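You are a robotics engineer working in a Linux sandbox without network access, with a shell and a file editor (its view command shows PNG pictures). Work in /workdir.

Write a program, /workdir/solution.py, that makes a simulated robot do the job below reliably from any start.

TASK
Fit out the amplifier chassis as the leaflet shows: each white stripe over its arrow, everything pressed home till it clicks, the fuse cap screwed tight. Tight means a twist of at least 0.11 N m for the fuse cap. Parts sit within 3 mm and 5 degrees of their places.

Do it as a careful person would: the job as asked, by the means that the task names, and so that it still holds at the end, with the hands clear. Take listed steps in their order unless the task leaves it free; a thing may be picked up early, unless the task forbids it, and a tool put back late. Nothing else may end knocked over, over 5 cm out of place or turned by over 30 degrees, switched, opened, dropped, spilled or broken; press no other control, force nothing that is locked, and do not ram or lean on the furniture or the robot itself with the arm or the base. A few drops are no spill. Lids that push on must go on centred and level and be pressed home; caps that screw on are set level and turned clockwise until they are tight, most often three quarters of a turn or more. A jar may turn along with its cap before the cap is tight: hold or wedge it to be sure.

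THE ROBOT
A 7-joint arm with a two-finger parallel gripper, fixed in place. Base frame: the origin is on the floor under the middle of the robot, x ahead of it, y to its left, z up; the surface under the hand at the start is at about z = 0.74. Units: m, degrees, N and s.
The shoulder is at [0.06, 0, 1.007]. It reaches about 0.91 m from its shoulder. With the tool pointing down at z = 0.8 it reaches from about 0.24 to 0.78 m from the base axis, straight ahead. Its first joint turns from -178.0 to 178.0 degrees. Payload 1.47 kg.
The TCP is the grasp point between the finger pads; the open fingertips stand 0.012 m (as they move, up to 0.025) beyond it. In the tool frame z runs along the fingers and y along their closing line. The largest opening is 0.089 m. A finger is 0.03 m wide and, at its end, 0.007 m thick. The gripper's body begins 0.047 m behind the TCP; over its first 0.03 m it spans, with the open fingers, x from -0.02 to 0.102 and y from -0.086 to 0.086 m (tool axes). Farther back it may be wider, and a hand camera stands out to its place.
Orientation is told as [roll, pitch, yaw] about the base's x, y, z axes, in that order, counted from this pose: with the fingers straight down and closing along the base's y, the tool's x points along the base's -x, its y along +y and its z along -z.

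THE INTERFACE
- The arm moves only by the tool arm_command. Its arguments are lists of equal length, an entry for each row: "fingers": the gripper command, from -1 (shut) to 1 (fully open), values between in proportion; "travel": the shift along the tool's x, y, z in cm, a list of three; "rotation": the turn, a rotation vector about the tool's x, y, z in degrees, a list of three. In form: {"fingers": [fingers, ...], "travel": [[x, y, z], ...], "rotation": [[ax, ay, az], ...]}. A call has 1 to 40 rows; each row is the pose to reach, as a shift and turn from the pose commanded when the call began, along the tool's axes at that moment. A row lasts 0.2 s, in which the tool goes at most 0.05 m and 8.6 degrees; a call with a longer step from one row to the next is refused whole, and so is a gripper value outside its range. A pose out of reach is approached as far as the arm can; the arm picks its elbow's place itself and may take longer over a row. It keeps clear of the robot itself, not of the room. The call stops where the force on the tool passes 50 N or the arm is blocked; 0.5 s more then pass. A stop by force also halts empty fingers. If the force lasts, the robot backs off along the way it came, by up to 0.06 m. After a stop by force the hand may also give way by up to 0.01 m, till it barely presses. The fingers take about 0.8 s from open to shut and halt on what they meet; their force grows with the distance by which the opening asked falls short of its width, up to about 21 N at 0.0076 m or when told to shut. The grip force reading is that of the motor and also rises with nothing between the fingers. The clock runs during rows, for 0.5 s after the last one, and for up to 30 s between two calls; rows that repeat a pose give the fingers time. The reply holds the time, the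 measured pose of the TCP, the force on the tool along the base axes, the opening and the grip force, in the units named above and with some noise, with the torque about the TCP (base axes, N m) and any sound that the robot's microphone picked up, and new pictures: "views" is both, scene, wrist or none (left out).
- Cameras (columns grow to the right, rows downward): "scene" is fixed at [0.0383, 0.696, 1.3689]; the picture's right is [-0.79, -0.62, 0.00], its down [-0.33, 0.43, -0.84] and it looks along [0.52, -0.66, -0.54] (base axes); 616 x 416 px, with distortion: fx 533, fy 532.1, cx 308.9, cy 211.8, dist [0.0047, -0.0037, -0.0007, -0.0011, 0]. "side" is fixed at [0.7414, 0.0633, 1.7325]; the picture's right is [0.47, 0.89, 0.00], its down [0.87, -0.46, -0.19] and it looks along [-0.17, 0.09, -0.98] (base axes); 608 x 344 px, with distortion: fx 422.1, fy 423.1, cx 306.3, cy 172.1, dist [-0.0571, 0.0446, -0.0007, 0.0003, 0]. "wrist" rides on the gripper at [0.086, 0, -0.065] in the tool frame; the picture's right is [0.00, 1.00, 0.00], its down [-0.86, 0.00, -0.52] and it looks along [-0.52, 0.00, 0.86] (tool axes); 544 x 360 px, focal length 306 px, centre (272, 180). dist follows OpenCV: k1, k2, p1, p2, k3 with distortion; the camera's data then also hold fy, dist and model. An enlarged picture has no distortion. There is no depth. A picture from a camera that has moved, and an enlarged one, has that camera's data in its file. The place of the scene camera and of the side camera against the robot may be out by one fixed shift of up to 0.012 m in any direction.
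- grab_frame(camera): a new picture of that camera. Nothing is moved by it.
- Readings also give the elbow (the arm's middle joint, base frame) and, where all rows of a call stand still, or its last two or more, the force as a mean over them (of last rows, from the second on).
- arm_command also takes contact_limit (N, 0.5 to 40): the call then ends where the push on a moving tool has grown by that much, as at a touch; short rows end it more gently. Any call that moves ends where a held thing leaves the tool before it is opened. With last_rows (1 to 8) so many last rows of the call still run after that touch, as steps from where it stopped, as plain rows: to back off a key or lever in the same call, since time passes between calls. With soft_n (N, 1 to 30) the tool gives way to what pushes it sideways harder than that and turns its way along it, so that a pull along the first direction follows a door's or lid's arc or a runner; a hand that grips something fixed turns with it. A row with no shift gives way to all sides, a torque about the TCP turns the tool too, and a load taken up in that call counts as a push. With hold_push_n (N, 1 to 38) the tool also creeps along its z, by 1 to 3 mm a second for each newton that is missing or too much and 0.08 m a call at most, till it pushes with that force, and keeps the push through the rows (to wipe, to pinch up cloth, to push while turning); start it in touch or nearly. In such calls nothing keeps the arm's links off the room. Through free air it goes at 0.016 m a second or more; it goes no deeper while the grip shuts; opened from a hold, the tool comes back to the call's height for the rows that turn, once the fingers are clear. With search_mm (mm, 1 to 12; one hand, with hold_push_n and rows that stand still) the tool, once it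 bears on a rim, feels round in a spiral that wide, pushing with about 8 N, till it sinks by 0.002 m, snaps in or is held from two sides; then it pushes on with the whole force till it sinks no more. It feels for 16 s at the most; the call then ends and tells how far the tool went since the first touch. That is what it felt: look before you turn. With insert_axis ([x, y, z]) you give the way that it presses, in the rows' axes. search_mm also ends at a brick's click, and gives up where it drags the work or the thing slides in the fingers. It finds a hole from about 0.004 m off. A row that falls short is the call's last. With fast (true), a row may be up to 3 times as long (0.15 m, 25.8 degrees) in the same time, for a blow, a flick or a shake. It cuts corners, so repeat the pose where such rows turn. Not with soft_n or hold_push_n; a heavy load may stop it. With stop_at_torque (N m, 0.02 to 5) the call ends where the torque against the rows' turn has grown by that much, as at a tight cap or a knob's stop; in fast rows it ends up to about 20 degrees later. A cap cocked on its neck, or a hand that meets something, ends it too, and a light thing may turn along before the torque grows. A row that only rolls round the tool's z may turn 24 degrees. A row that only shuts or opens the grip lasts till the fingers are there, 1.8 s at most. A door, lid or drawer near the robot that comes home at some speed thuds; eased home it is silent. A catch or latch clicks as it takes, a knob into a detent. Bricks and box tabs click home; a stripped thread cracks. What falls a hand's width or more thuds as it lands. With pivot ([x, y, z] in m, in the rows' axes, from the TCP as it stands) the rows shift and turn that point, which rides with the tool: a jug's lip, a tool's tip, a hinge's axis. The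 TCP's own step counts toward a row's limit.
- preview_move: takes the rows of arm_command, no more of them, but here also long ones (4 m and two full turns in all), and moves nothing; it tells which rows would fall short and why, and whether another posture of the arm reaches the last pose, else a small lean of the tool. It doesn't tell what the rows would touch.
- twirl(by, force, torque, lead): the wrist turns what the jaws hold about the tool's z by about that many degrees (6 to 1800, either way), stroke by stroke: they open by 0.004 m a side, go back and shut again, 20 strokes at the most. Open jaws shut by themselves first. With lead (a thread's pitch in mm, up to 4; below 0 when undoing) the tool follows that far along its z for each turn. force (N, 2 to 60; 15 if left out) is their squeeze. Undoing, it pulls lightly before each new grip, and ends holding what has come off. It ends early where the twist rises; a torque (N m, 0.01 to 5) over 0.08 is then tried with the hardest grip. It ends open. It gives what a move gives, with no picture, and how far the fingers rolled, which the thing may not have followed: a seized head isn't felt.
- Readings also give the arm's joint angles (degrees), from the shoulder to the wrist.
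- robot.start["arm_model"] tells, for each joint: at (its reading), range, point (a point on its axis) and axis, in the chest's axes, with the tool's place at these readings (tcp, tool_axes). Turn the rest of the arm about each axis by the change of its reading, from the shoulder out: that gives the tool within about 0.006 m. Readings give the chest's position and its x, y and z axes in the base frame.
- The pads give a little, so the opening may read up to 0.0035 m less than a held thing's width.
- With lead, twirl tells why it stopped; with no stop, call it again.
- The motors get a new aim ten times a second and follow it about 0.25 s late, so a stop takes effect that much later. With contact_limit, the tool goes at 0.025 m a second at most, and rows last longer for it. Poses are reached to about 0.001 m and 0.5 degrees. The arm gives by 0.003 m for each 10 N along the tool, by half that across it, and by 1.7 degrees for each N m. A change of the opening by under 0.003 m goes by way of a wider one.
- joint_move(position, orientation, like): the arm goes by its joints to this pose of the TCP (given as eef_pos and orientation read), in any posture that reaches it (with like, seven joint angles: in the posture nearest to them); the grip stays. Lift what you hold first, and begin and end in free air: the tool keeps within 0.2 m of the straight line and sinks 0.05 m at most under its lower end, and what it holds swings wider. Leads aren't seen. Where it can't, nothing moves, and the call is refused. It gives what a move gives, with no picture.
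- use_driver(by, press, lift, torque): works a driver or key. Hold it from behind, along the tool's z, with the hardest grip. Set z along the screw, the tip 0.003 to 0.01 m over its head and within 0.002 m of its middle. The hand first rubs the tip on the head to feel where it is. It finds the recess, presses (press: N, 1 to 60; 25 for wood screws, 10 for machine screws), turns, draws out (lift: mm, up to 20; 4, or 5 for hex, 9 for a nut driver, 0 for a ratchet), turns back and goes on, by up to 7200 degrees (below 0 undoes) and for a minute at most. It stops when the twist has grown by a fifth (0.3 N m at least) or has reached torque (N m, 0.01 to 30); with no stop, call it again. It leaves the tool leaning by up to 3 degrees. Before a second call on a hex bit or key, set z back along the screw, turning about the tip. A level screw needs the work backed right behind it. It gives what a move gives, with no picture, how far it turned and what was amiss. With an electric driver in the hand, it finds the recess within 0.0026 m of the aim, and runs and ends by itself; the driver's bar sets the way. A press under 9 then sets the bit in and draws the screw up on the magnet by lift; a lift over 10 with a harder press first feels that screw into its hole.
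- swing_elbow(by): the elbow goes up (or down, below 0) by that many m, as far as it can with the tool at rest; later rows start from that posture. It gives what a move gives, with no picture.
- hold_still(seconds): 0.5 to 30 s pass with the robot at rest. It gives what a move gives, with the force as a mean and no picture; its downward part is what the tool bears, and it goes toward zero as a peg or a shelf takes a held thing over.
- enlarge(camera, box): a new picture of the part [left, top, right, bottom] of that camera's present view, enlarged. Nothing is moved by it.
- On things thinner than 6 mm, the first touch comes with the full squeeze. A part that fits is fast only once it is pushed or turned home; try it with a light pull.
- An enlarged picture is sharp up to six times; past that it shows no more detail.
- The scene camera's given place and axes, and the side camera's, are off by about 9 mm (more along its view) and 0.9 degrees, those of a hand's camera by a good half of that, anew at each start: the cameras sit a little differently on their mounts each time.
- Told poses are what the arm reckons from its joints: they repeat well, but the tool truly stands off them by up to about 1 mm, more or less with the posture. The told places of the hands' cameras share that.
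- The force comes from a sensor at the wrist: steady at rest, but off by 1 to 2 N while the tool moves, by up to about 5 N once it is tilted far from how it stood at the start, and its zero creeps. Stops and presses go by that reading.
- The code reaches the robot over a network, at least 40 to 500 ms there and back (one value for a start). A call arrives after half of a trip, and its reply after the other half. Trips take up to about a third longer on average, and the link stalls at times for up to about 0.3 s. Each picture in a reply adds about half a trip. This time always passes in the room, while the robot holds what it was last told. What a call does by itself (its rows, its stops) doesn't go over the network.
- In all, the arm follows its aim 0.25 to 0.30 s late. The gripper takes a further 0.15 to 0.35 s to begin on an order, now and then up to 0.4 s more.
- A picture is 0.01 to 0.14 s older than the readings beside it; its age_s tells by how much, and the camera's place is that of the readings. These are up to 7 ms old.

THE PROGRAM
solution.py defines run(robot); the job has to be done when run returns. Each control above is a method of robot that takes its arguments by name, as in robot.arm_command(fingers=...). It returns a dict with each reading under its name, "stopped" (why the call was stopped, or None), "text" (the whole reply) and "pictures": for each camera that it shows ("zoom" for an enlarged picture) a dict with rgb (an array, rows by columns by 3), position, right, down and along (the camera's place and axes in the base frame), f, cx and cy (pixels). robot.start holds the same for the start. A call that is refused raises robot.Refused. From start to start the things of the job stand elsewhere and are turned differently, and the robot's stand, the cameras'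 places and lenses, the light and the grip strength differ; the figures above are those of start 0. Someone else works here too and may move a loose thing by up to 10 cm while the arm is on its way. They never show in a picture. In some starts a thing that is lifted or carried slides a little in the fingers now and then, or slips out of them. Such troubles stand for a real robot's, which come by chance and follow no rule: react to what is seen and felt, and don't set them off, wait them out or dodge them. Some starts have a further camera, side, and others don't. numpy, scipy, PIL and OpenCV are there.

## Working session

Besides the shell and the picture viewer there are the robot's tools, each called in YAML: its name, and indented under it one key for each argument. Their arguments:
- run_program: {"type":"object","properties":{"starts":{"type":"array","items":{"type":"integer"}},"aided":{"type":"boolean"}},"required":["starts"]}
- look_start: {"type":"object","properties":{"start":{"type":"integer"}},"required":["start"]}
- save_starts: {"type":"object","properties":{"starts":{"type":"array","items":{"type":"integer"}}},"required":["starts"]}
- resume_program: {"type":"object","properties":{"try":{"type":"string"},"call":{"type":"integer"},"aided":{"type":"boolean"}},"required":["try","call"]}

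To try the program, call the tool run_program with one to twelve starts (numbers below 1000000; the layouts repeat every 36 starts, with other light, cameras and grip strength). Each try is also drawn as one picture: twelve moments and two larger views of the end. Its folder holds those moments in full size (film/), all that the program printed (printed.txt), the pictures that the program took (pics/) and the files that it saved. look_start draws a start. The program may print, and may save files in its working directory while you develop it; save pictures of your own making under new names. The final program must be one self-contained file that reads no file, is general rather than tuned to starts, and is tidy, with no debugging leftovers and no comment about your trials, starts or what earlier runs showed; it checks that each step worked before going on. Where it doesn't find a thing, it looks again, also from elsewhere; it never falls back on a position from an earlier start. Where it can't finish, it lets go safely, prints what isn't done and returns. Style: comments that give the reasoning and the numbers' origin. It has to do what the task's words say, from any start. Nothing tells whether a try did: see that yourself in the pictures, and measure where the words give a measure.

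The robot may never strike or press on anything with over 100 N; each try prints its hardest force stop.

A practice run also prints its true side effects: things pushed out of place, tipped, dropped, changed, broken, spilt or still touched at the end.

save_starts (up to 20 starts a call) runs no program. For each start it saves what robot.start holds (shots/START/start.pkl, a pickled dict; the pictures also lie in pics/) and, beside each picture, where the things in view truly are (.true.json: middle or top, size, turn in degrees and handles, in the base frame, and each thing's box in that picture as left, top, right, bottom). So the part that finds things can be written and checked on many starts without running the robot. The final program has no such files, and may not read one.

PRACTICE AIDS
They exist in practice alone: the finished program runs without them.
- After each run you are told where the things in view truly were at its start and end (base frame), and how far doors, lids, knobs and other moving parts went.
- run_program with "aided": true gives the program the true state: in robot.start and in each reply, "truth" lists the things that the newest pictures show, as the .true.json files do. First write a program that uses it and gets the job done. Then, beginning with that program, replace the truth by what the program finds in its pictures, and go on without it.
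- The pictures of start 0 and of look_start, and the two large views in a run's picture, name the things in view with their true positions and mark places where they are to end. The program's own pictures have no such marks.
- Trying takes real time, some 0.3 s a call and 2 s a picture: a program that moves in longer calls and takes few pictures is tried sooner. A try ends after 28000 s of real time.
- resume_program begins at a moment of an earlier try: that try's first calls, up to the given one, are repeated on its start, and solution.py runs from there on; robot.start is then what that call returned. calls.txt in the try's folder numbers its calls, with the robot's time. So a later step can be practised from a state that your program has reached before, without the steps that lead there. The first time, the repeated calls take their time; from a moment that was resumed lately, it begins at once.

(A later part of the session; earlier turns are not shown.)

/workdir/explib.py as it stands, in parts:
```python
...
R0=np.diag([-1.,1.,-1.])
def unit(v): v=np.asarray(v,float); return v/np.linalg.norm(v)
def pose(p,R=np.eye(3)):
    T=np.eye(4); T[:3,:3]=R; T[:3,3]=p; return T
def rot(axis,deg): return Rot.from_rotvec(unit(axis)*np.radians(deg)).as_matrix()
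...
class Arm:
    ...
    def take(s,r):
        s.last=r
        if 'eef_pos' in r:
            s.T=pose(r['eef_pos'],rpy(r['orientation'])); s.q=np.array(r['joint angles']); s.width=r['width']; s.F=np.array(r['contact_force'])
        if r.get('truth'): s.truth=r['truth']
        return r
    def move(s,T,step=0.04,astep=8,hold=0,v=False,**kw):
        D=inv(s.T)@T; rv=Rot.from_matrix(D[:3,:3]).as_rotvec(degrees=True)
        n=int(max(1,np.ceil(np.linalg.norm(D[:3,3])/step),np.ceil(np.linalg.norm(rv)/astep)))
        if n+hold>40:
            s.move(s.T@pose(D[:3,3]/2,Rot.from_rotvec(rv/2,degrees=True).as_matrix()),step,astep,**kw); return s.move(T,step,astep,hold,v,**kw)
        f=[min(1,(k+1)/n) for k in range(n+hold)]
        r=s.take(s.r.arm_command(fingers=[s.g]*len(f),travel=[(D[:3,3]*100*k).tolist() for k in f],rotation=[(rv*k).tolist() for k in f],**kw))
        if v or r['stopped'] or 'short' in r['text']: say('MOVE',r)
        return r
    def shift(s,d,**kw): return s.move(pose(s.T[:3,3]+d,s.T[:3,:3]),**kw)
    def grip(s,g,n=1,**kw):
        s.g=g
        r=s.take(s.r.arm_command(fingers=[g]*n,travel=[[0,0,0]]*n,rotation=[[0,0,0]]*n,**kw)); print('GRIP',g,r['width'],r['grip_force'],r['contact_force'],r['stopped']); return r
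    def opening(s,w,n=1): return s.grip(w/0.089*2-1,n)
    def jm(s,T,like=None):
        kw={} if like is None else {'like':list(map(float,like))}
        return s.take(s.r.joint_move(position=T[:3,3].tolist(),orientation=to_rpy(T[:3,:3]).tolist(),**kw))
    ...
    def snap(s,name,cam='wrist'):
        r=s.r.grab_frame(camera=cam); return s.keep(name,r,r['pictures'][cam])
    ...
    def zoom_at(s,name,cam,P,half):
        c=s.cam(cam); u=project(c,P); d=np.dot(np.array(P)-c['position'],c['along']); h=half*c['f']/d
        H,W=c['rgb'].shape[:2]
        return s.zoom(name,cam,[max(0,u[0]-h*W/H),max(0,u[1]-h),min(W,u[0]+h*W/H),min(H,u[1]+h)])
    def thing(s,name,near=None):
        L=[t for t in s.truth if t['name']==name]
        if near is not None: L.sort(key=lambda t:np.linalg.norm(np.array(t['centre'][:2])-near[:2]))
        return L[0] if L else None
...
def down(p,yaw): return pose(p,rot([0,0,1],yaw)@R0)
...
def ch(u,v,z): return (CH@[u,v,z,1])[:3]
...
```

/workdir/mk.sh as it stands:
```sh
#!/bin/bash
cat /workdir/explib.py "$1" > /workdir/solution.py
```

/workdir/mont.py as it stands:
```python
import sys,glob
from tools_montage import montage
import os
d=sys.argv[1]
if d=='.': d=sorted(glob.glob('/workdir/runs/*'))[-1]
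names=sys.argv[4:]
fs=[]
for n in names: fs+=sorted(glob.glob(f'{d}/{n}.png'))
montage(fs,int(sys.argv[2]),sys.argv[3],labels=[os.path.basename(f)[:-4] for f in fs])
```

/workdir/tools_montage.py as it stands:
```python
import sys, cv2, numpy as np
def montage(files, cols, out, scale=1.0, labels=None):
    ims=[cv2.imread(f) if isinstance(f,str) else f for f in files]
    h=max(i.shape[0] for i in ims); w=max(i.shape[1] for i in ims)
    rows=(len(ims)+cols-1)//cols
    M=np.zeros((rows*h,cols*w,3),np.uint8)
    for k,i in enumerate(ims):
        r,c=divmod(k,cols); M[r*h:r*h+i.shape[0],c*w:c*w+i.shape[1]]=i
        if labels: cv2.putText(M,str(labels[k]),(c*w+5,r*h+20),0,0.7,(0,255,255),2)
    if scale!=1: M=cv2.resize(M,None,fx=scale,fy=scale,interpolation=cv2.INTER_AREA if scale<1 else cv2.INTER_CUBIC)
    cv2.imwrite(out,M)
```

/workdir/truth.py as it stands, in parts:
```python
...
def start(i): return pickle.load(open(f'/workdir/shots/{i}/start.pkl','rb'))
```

View /workdir/tmp/a.png

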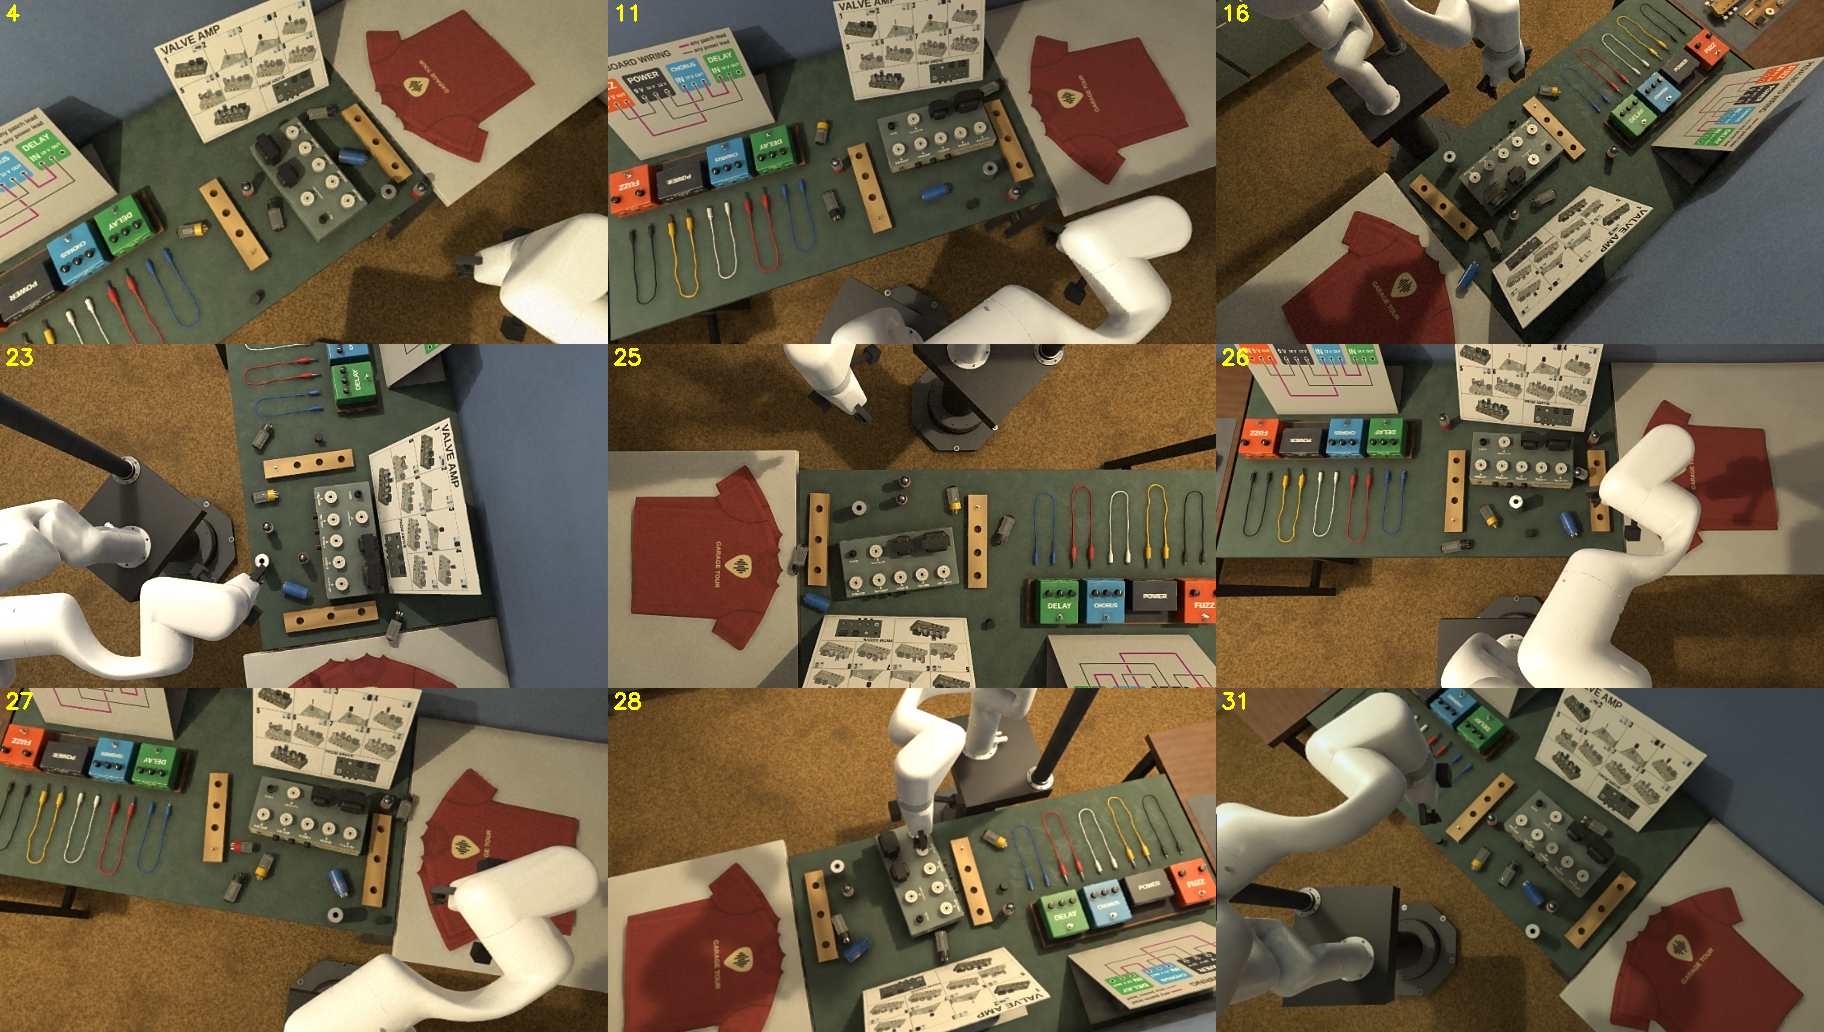

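```bash
cd /workdir; ls; ls runs; cat >> explib.py <<'E'
class Kin:
    def __init__(s,start):
        m=start['arm_model']; s.at=np.radians(m['at']); s.lim=np.radians(m['range']); s.pt=np.array(m['point'])+start['chest position']
        s.ax=np.array([unit(a) for a in m['axis']]); s.T0=pose(np.array(m['tcp'])+start['chest position'],Rot.from_matrix(np.array(m['tool_axes']).T).as_matrix())
        s.K=np.array([np.cross(np.eye(3),a) for a in s.ax])
    def fk(s,q):
        n=len(q); R=np.tile(np.eye(3),(n,1,1)); p=np.zeros((n,3)); P=np.zeros((n,7,3)); A=np.zeros((n,7,3))
        for i in range(7):
            P[:,i]=R@s.pt[i]+p; A[:,i]=R@s.ax[i]; d=(q[:,i]-s.at[i])[:,None,None]
            R=R@(np.eye(3)+np.sin(d)*s.K[i]+(1-np.cos(d))*(s.K[i]@s.K[i])); p=P[:,i]-R@s.pt[i]
        T=np.tile(np.eye(4),(n,1,1)); T[:,:3,:3]=R; T[:,:3,3]=p
        return T@s.T0,P,A
    def ik(s,T,it=40):
        T=np.array(T).reshape(-1,4,4); n=len(T); az=np.arctan2(T[:,1,3],T[:,0,3]-0.06)
        q=np.tile(np.radians([0,25,0,85,0,70,0.]),(n,1)); q[:,0]=az
        F,_,A=s.fk(q); x=T[:,:3,0]; q[:,6]=np.arctan2(np.sum(np.cross(F[:,:3,0],x)*A[:,6],1),np.sum(F[:,:3,0]*x,1))
        for k in range(it):
            F,P,A=s.fk(q); e=np.c_[T[:,:3,3]-F[:,:3,3],0.25*Rot.from_matrix(T[:,:3,:3]@F[:,:3,:3].transpose(0,2,1)).as_rotvec()]
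            J=np.concatenate([np.cross(A,F[:,None,:3,3]-P),0.25*A],2).transpose(0,2,1).copy(); J[:,:,2]=0
            dq=(J.transpose(0,2,1)@np.linalg.solve(J@J.transpose(0,2,1)+1e-4*np.eye(6),e[:,:,None]))[:,:,0]
            q+=dq*np.minimum(1,0.4/np.abs(dq).max(1,keepdims=True).clip(1e-9)); q[:,3]=q[:,3].clip(np.radians(25),None)
        q[:,6]=(q[:,6]+np.pi)%(2*np.pi)-np.pi
        return np.degrees(q),np.linalg.norm(e,axis=1)
def go(a,T,v=False):
    if not hasattr(a,'kin'): a.kin=Kin(a.r.start)
    q,e=a.kin.ik(T)
    r=a.jm(T,q[0].clip(-174,178))
    if v: print('JM want',q[0].round(0),e,'got',a.q,r['stopped'])
    return r
def say(tag,r):
    extra=[l for l in r['text'].split('\n') if not l.startswith(('chest','elbow','joint','clock','eef','orien','contact_f','wrist_t','width','grip_f'))]
    print(tag,r.get('clock'),r.get('eef_pos'),r.get('orientation'),'F',r.get('contact_force'),'M',r.get('wrist_torque'),'w',r.get('width'),r.get('grip_force'),[e[:150] for e in extra])
def tr(a,name,near=None):
    t=a.thing(name,near); print('  TRUE',t and (t['name'],t['centre'],t['yaw'],t['tilt'],t['foot_top_z'])); return t
E
python3 - <<'E'
import re
s=open('/workdir/explib.py').read()
s=s.replace("if v or r['stopped']: print('MOVE',r['text'].replace('\\n',' | '))","if v or r['stopped'] or 'short' in r['text']: say('MOVE',r)")
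open('/workdir/explib.py','w').write(s)
E
cat > exp/e4.py <<'E'
def run(robot):
    a=Arm(robot); Y=180
    f=np.array([0.421,0.319,0.787])
    a.opening(0.03); go(a,down(f+[0,0,0.12],Y),True); a.move(down(f,Y),step=0.02); a.grip(-1)
    a.move(down(f+[0,0,0.13],Y),step=0.02)
    h=ch(-0.125,0.04,0.0765)
    a.move(down(h+[0,0,0.1],Y)); a.move(down(h+[0,0,0.048],Y),hold=2,v=True); print(a.q)
    a.move(down(h+[0,0,0.022],Y),contact_limit=4,step=0.003)
    a.opening(0.025); a.shift([0,0,0.03]); a.grip(-1); a.move(down(h+[0,0,0.026],Y),contact_limit=20,step=0.003)
    a.shift([0,0,0.06]); a.zoom_at('f6','wrist',h,0.025); tr(a,'fuse')
    a.opening(0.05)
    c=np.array([0.44,0.02,0.772])
    a.move(down(h+[0,0,0.15],Y));a.move(down(c+[0,0,0.17],90)); a.move(down(c,90),step=0.02); a.snap('c0'); a.grip(-1); a.snap('c1')
    a.move(down(c+[0,0,0.17],90),step=0.02); a.zoom_at('c2','wrist',a.T[:3,3]+[0,0,-0.02],0.025); tr(a,'fuse cap')
    a.move(down(h+[0,0,0.12],Y)); a.move(down(h+[0,0,0.053],Y),hold=2,v=True); a.zoom_at('c3','wrist',a.T[:3,3]+[0,0,-0.035],0.03); print(a.q)
    r=a.move(down(h+[0,0,0.015],Y),contact_limit=5,step=0.003); a.zoom_at('c4','wrist',a.T[:3,3]+[0,0,-0.035],0.03); tr(a,'fuse cap')
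    for k in range(3):
        r=a.take(robot.twirl(by=720,torque=0.15,lead=1.5)); say('twirl',r); a.zoom_at('c5%d'%k,'wrist',h,0.03); tr(a,'fuse cap')
        if r['stopped']: break
    a.opening(0.05); a.shift([0,0,0.1]); a.zoom_at('c6','wrist',h,0.03)
    # capacitor: stripe at 156 deg; the socket's arrow at 180.1
    c=np.array([0.555,-0.139,0.829]); a.opening(0.06)
    a.move(down(c+[0,0,0.13],156-180+70+180)); a.move(down(c+[0,0,-0.005],156+70),step=0.02); a.grip(-1); a.snap('k0')
    a.shift([0,0,0.13]); s=ch(-0.058,0.04,0.072); Yk=180.1+70
    a.move(down(s+[0,0,0.14],Yk)); a.move(down(s+[0,0,0.084],Yk),hold=2,v=True); a.zoom_at('k1','wrist',a.T[:3,3]+[0,0,-0.05],0.04); tr(a,'capacitor can'); print(a.q)
    for k in range(22):
        r=a.move(down(s+[0,0,0.081-0.001*k],Yk),hold=2); say('step',r)
        if r['stopped'] or r['contact_force'][2]>35: break
    a.zoom_at('k2','wrist',a.T[:3,3]+[0,0,-0.05],0.04); tr(a,'capacitor can')
    a.opening(0.05); a.shift([0,0,0.06]);a.snap('k3'); tr(a,'capacitor can')
E
./mk.sh exp/e4.py
```

```text
ba.py
exp
explib.py
mk.sh
mont.py
ov.py
pics
runs
shots
showg.py
solution.py
start0
tmp
tools_montage.py
truth.py
003_start0
004_start0
005_start0
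006_start0
```

run_program:
  starts: [0]
  aided: true

```text
start 0: the program ran to its end; ended at 193 s after 70 calls; force stops 0; side effects: none; picture: runs/008_start0/film.png
truly, at the start (base frame, m): amplifier chassis middle [0.56, 0.103, 0.798], turned -90.0 degrees; fuse middle [0.42, 0.318, 0.759], turned 87.0 degrees; short valve middle [0.434, -0.044, 0.755], turned -2.0 degrees; short valve middle [0.37, 0.227, 0.776], turned 93.0 degrees; tall valve middle [0.712, 0.389, 0.756], turned -100.0 degrees; tall valve middle [0.354, -0.148, 0.755], turned 87.0 degrees; rectifier valve middle [0.706, 0.042, 0.756], turned -5.0 degrees; capacitor can middle [0.554, -0.14, 0.787], turned -114.0 degrees; valve shield middle [0.38, 0.097, 0.779], turned 4.0 degrees; fuse cap middle [0.439, 0.019, 0.752], turned -149.0 degrees; valve stand middle [0.554, -0.14, 0.749], turned -92.0 degrees; valve stand middle [0.52, 0.313, 0.749], turned -93.0 degrees
truly, at the end (base frame, m): amplifier chassis middle [0.56, 0.103, 0.798], turned -90.0 degrees; short valve middle [0.434, -0.044, 0.755], turned -2.0 degrees; short valve middle [0.37, 0.227, 0.776], turned 93.0 degrees; tall valve middle [0.712, 0.389, 0.756], turned -100.0 degrees; tall valve middle [0.354, -0.148, 0.755], turned 87.0 degrees; rectifier valve middle [0.706, 0.042, 0.756], turned -5.0 degrees; capacitor can middle [0.609, 0.161, 0.842], turned -91.0 degrees; valve shield middle [0.38, 0.097, 0.779], turned 4.0 degrees; fuse cap middle [0.609, 0.228, 0.823], turned -60.0 degrees; valve stand middle [0.52, 0.313, 0.749], turned -93.0 degrees; leaflet middle [0.857, 0.069, 0.873], turned -90.0 degrees; valve stand middle [0.554, -0.14, 0.749], turned -92.0 degrees;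 blue power plug middle [0.558, 0.505, 0.746], turned -90.0 degrees; blue power plug middle [0.558, 0.557, 0.746], turned -90.0 degrees; blue power lead middle [0.445, 0.531, 0.742]
08, -0.23, 0.01] w 0.0335 20.4 ['mean force: [2.75, -1.13, -1.63]']
step 168.3 [0.6084, 0.1621, 0.8868] [-0.2, -0.1, -109.6] F [1.9, -2.0, -0.6] M [-0.11, -0.19, 0.02] w 0.0335 20.7 ['mean force: [2.31, -1.72, -0.64]']
step 169.7 [0.6088, 0.1623, 0.8849] [-0.1, 0.0, -110.0] F [1.3, -1.4, -0.5] M [-0.08, -0.1, 0.02] w 0.0335 21.0 ['mean force: [1.42, -1.62, -0.07]']
step 171.1 [0.6087, 0.1625, 0.8849] [0.0, -0.1, -110.1] F [1.8, -1.7, -0.5] M [-0.14, -0.12, 0.02] w 0.0335 20.7 ['mean force: [1.67, -1.91, -0.37]']
step 172.4 [0.6087, 0.1628, 0.8833] [0.0, 0.1, -109.6] F [2.2, -1.7, 0.1] M [-0.15, -0.16, 0.02] w 0.0335 20.5 ['mean force: [2.13, -1.69, 0.2]']
step 173.8 [0.6081, 0.163, 0.8816] [0.4, 0.1, -110.0] F [2.8, -1.1, -0.2] M [-0.11, -0.23, 0.02] w 0.0335 20.4 ['mean force: [2.96, -1.13, -0.13]']
step 175.2 [0.6086, 0.1627, 0.8814] [-0.1, 0.0, -109.9] F [2.6, -0.6, 0.4] M [-0.06, -0.2, 0.01] w 0.0335 21.0 ['mean force: [2.66, -0.55, 0.31]']
step 176.5 [0.6087, 0.1624, 0.8805] [-0.2, 0.0, -110.0] F [2.4, 0.1, 1.6] M [-0.02, -0.15, 0.01] w 0.0335 21.0 ['mean force: [2.38, -0.15, 1.37]']
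step 177.9 [0.6086, 0.1621, 0.8794] [-0.1, 0.1, -109.9] F [4.0, 1.2, 1.7] M [-0.02, -0.07, 0.04] w 0.0335 20.8 ['mean force: [4.09, 1.15, 1.84]', 'heard: snap']
step 179.3 [0.6086, 0.1621, 0.8793] [-0.1, 0.1, -109.9] F [2.9, -0.7, 4.9] M [0.04, -0.03, 0.08] w 0.0335 20.8 ['mean force: [3.0, -0.3, 4.79]']
step 180.7 [0.6088, 0.1622, 0.8793] [-0.1, 0.1, -109.8] F [1.8, -0.7, 7.6] M [-0.03, 0.0, 0.1] w 0.0335 20.4 ['mean force: [1.83, -0.77, 7.63]']
step 182.1 [0.6089, 0.1622, 0.8792] [0.0, 0.1, -109.8] F [-1.1, -1.8, 12.4] M [-0.04, 0.08, 0.11] w 0.0335 20.5 ['mean force: [-1.27, -1.78, 12.53]']
step 183.4 [0.6091, 0.1629, 0.8764] [0.6, -0.3, -109.6] F [0.0, -1.8, 14.5] M [0.02, 0.03, 0.16] w 0.0335 20.7 ['mean force: [0.05, -1.93, 14.71]']
step 184.8 [0.6091, 0.1626, 0.8742] [0.1, 0.2, -109.8] F [0.6, -0.5, 14.8] M [-0.02, -0.07, 0.16] w 0.0335 20.4 ['mean force: [0.6, -0.52, 14.68]']
step 186.2 [0.609, 0.1628, 0.8736] [0.2, 0.2, -109.8] F [1.7, -1.3, 14.7] M [-0.01, -0.08, 0.17] w 0.0335 20.4 ['mean force: [1.68, -1.22, 14.66]']
step 187.6 [0.6091, 0.1628, 0.8721] [0.1, 0.1, -110.1] F [3.3, -0.4, 14.9] M [-0.03, -0.08, 0.17] w 0.0335 20.8 ['mean force: [3.07, -0.39, 14.91]']
  TRUE ('capacitor can', [0.609, 0.161, 0.842], -91.0, 0, [0.8, 0.884])
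GRIP 0.12359550561797761 0.05 0.1 [0.0, 0.0, -0.3] None
  TRUE ('capacitor can', [0.609, 0.161, 0.842], -91.0, 0, [0.8, 0.884])
```

```bash
cd /workdir; d=$(ls -d runs/* | tail -1); cat $d/printed.txt; python3 mont.py . 4 tmp/a.png 'f?' 'c?' 'c??' 'k?'
```

```text
GRIP -0.3258426966292135 0.03 0.0 [0.2, 0.3, 0.0] None
JM want [ 41.   6.   0. 120.  -0.  54.  41.] [0.] got [ 41.5   5.9   0.  120.2  -0.1  53.7  41.4] None
GRIP -1 0.0065 20.3 [-0.1, 0.4, -0.3] None
MOVE 15.4 [0.609, 0.2296, 0.864] [0.0, -0.1, 179.8] F [-0.1, 0.0, -0.1] M [0.01, -0.02, 0.0] w 0.0065 21.2 ['mean force: [0.16, 0.3, -0.12]']
[28.3 29.9 -6.8 93.7  4.1 56.7 20.3]
MOVE 18.0 [0.6093, 0.229, 0.8431] [0.1, -0.1, 179.9] F [1.2, -0.8, 0.9] M [0.0, 0.02, 0.0] w 0.0065 20.1 ["stopped in row 9: the force on the tool changed by as much as was asked; the commanded pose now lies on the row's line, as far along as the tool got"]
GRIP -0.4382022471910112 0.0248 0.1 [0.3, 0.2, 0.3] None
GRIP -1 0.0 17.0 [0.2, 0.2, 0.0] None
MOVE 25.3 [0.6091, 0.23, 0.8549] [-0.2, 0.6, -179.8] F [-0.1, -0.3, 1.7] M [-0.01, 0.0, -0.01] w 0.0 17.2 ["stopped in row 11: the force on the tool changed by as much as was asked; the commanded pose now lies on the row's line, as far along as the tool got"]
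  TRUE ('fuse', [0.609, 0.228, 0.815], 86.0, 0, [0.799, 0.831])
GRIP 0.12359550561797761 0.0497 0.1 [-0.3, 0.0, -0.2] None
GRIP -1 0.0248 20.9 [-0.2, 0.0, 0.0] None
  TRUE ('fuse cap', [0.44, 0.018, 0.924], -150.0, 0, [0.911, 0.936])
MOVE 45.7 [0.6085, 0.2287, 0.8703] [0.3, -0.1, -179.8] F [0.0, 0.1, -0.2] M [-0.03, -0.01, 0.0] w 0.0248 21.3 ['mean force: [0.26, 0.02, -0.4]']
[27.4 29.4 -5.7 93.4  3.  57.6 20.6]
MOVE 48.9 [0.6082, 0.2284, 0.8443] [-0.1, 0.3, -179.8] F [-0.3, -0.4, 0.4] M [-0.02, -0.01, 0.0] w 0.0248 20.8 ["stopped in row 10: the force on the tool changed by as much as was asked; the commanded pose now lies on the row's line, as far along as the tool got"]
  TRUE ('fuse cap', [0.609, 0.228, 0.826], -60.0, 0, [0.813, 0.838])
twirl 100.2 [0.6084, 0.2286, 0.8433] [0.0, 0.0, -179.7] F [0.4, -0.1, 0.2] M [0.01, 0.06, 0.0] w 0.0381 0.0 ['mean force: [0.23, 0.04, 0.03]', 'fingers rolled: 720.0', 'strokes: 6']
  TRUE ('fuse cap', [0.609, 0.228, 0.824], -60.0, 0, [0.811, 0.836])
twirl 137.2 [0.6089, 0.2285, 0.8431] [-0.3, 0.2, -173.7] F [-0.1, 0.1, -0.3] M [-0.01, -0.02, -0.01] w 0.0375 0.0 ['mean force: [-0.05, -0.03, -0.24]', 'fingers rolled: 342.0', 'strokes: 5', 'stopped: the twist at the wrist rose to the torque asked for']
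  TRUE ('fuse cap', [0.609, 0.228, 0.823], -60.0, 0, [0.81, 0.835])
GRIP 0.12359550561797761 0.0497 0.0 [-0.2, 0.0, -0.2] None
GRIP 0.348314606741573 0.0597 0.1 [-0.2, -0.1, -0.1] None
GRIP -1 0.0335 20.8 [-0.1, -0.1, -0.3] None
MOVE 157.0 [0.6092, 0.1633, 0.897] [0.2, -0.2, -110.0] F [-0.3, -0.2, -0.5] M [0.02, -0.04, 0.0] w 0.0335 20.0 ['mean force: [0.09, 0.0, -0.95]']
  TRUE ('capacitor can', [0.609, 0.162, 0.859], -90.0, 0, [0.817, 0.901])
[  9.5  23.5   8.4  98.   -4.2  58.8 -50.6]
step 158.7 [0.6084, 0.1624, 0.8921] [-0.2, 0.0, -110.0] F [0.1, -0.3, -1.0] M [0.05, 0.02, 0.0] w 0.0335 20.0 ['mean force: [-0.08, -0.13, -0.9]']
step 160.1 [0.6084, 0.1624, 0.8921] [-0.2, 0.0, -110.0] F [0.0, -0.1, -0.8] M [0.01, 0.0, 0.0] w 0.0335 20.8 ['mean force: [-0.05, -0.08, -0.84]']
step 161.5 [0.6085, 0.1622, 0.8907] [0.2, -0.2, -109.5] F [-0.1, 0.0, -0.5] M [0.0, -0.01, 0.0] w 0.0335 21.0 ['mean force: [0.02, 0.03, -0.67]']
step 162.8 [0.6084, 0.1621, 0.8906] [0.4, 0.2, -110.0] F [-0.3, -0.2, -0.5] M [0.03, -0.04, 0.0] w 0.0335 21.1 ['mean force: [-0.15, 0.06, -0.74]']
step 164.2 [0.609, 0.1623, 0.8894] [-0.1, 0.0, -110.0] F [1.1, -0.7, 0.7] M [0.03, -0.04, 0.0] w 0.0335 20.9 ['mean force: [0.95, -0.6, 0.63]']
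step 165.6 [0.6088, 0.1627, 0.8866] [0.0, -0.1, -110.0] F [1.9, -1.3, -1.1] M [-0.13, -0.19, 0.01] w 0.0335 20.9 ['mean force: [1.96, -1.31, -0.16]']
step 167.0 [0.608, 0.1621, 0.8868] [0.2, 0.0, -110.0] F [2.8, -1.3, -1.6] M [-0.08, -0.23, 0.01] w 0.0335 20.4 ['mean force: [2.75, -1.13, -1.63]']
step 168.3 [0.6084, 0.1621, 0.8868] [-0.2, -0.1, -109.6] F [1.9, -2.0, -0.6] M [-0.11, -0.19, 0.02] w 0.0335 20.7 ['mean force: [2.31, -1.72, -0.64]']
step 169.7 [0.6088, 0.1623, 0.8849] [-0.1, 0.0, -110.0] F [1.3, -1.4, -0.5] M [-0.08, -0.1, 0.02] w 0.0335 21.0 ['mean force: [1.42, -1.62, -0.07]']
step 171.1 [0.6087, 0.1625, 0.8849] [0.0, -0.1, -110.1] F [1.8, -1.7, -0.5] M [-0.14, -0.12, 0.02] w 0.0335 20.7 ['mean force: [1.67, -1.91, -0.37]']
step 172.4 [0.6087, 0.1628, 0.8833] [0.0, 0.1, -109.6] F [2.2, -1.7, 0.1] M [-0.15, -0.16, 0.02] w 0.0335 20.5 ['mean force: [2.13, -1.69, 0.2]']
step 173.8 [0.6081, 0.163, 0.8816] [0.4, 0.1, -110.0] F [2.8, -1.1, -0.2] M [-0.11, -0.23, 0.02] w 0.0335 20.4 ['mean force: [2.96, -1.13, -0.13]']
step 175.2 [0.6086, 0.1627, 0.8814] [-0.1, 0.0, -109.9] F [2.6, -0.6, 0.4] M [-0.06, -0.2, 0.01] w 0.0335 21.0 ['mean force: [2.66, -0.55, 0.31]']
step 176.5 [0.6087, 0.1624, 0.8805] [-0.2, 0.0, -110.0] F [2.4, 0.1, 1.6] M [-0.02, -0.15, 0.01] w 0.0335 21.0 ['mean force: [2.38, -0.15, 1.37]']
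step 177.9 [0.6086, 0.1621, 0.8794] [-0.1, 0.1, -109.9] F [4.0, 1.2, 1.7] M [-0.02, -0.07, 0.04] w 0.0335 20.8 ['mean force: [4.09, 1.15, 1.84]', 'heard: snap']
step 179.3 [0.6086, 0.1621, 0.8793] [-0.1, 0.1, -109.9] F [2.9, -0.7, 4.9] M [0.04, -0.03, 0.08] w 0.0335 20.8 ['mean force: [3.0, -0.3, 4.79]']
step 180.7 [0.6088, 0.1622, 0.8793] [-0.1, 0.1, -109.8] F [1.8, -0.7, 7.6] M [-0.03, 0.0, 0.1] w 0.0335 20.4 ['mean force: [1.83, -0.77, 7.63]']
step 182.1 [0.6089, 0.1622, 0.8792] [0.0, 0.1, -109.8] F [-1.1, -1.8, 12.4] M [-0.04, 0.08, 0.11] w 0.0335 20.5 ['mean force: [-1.27, -1.78, 12.53]']
step 183.4 [0.6091, 0.1629, 0.8764] [0.6, -0.3, -109.6] F [0.0, -1.8, 14.5] M [0.02, 0.03, 0.16] w 0.0335 20.7 ['mean force: [0.05, -1.93, 14.71]']
step 184.8 [0.6091, 0.1626, 0.8742] [0.1, 0.2, -109.8] F [0.6, -0.5, 14.8] M [-0.02, -0.07, 0.16] w 0.0335 20.4 ['mean force: [0.6, -0.52, 14.68]']
step 186.2 [0.609, 0.1628, 0.8736] [0.2, 0.2, -109.8] F [1.7, -1.3, 14.7] M [-0.01, -0.08, 0.17] w 0.0335 20.4 ['mean force: [1.68, -1.22, 14.66]']
step 187.6 [0.6091, 0.1628, 0.8721] [0.1, 0.1, -110.1] F [3.3, -0.4, 14.9] M [-0.03, -0.08, 0.17] w 0.0335 20.8 ['mean force: [3.07, -0.39, 14.91]']
  TRUE ('capacitor can', [0.609, 0.161, 0.842], -91.0, 0, [0.8, 0.884])
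GRIP 0.12359550561797761 0.05 0.1 [0.0, 0.0, -0.3] None
  TRUE ('capacitor can', [0.609, 0.161, 0.842], -91.0, 0, [0.8, 0.884])
```

View /workdir/tmp/a.png

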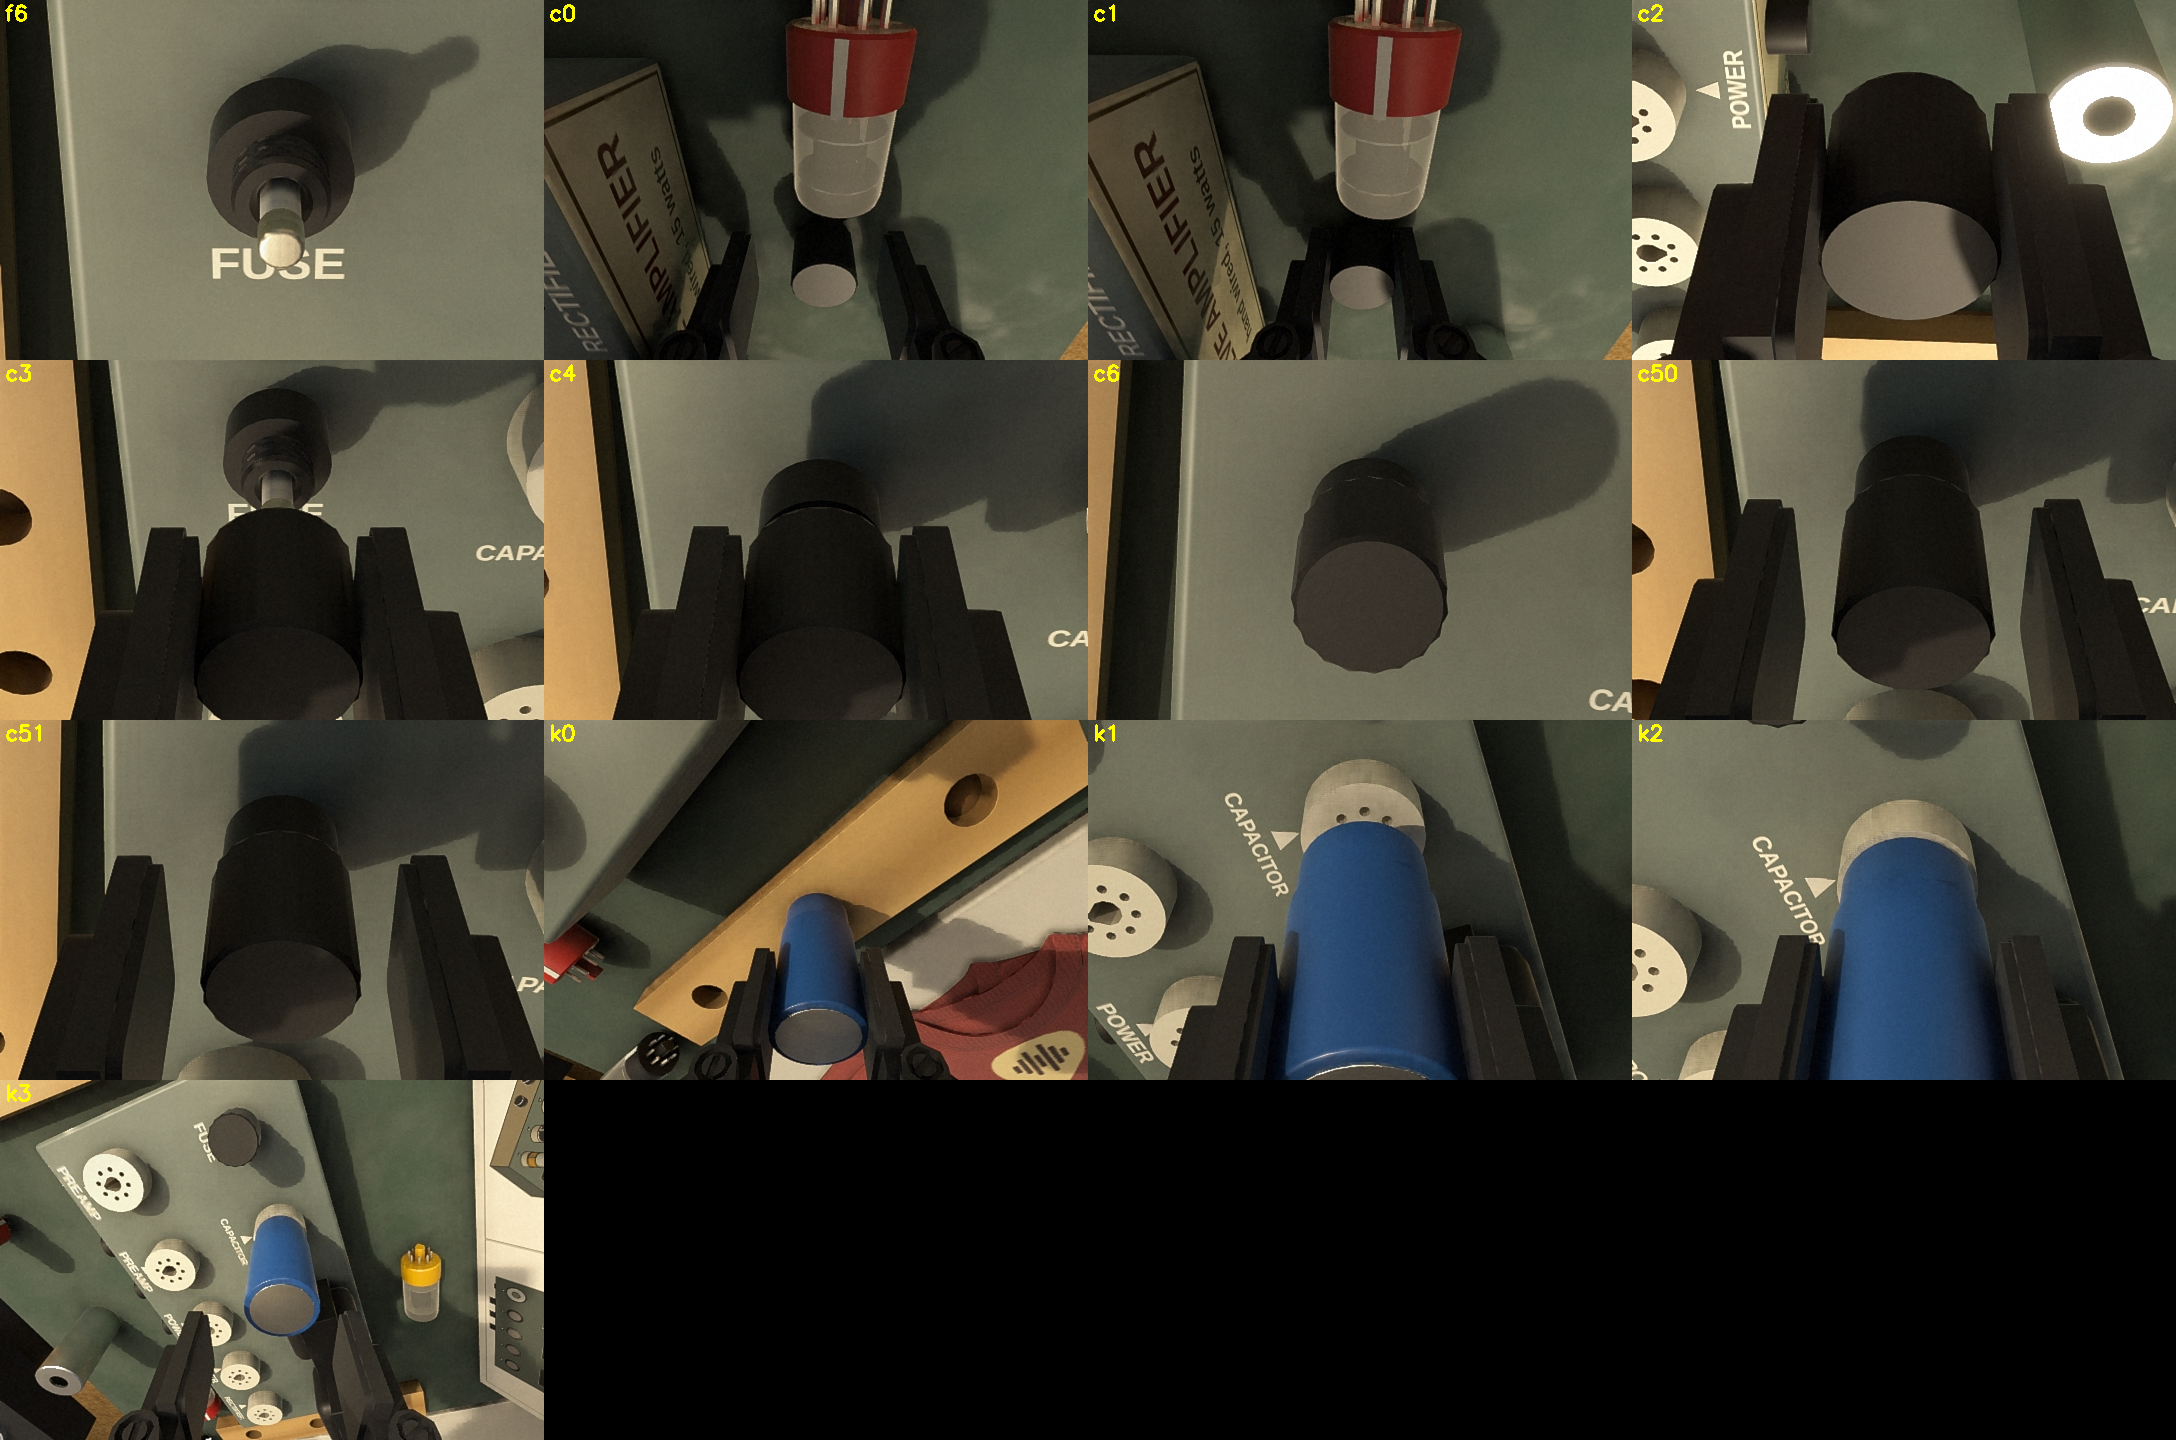

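```bash
cd /workdir
cat > exp/e5.py <<'E'
def view(P,dist,lean,roll):
    az=np.degrees(np.arctan2(P[1],P[0]-0.06))
    R=rot([0,0,1],az)@rot([0,1,0],-lean)@rot([0,0,1],180+roll)@R0; c=np.radians(31.04)
    return pose(np.array(P)-R@[-np.sin(c),0,np.cos(c)]*dist-R@[0.086,0,-0.065],R)
def run(robot):
    t0=time.time(); a=Arm(robot); a.kin=Kin(robot.start)
    c=a.thing('amplifier chassis'); C=np.r_[c['centre'][:2],0.81]
    if a.T[2,3]<1.06: a.shift([0,0,1.06-a.T[2,3]])
    az=np.arctan2(C[1],C[0]-0.06); first=True
    for i,r in enumerate((0.36,0.56,0.76)):
        for j,t in enumerate((-0.26,0,0.26)[::1 if i%2==0 else -1]):
            b=az+t/max(r,0.45); T=view([0.06+r*np.cos(b),r*np.sin(b),0.74],0.43,31,0)
            (go(a,T) if first else a.move(T,step=0.048,hold=1)); first=False
            a.snap('s%d%d'%(i,j))
    for k,(lean,roll) in enumerate([(15,-90),(25,0),(15,90)]):
        T=view(C,0.36,lean,roll); q,e=a.kin.ik(T); a.move(T,step=0.048,hold=2); print(k,q.round(0),e.round(3),a.q,a.T[:3,3])
        a.zoom_at('cal%d'%k,'wrist',C,0.13)
    print(time.time()-t0,a.last['clock'])
E
./mk.sh exp/e5.py
```

```text
(no output)
```

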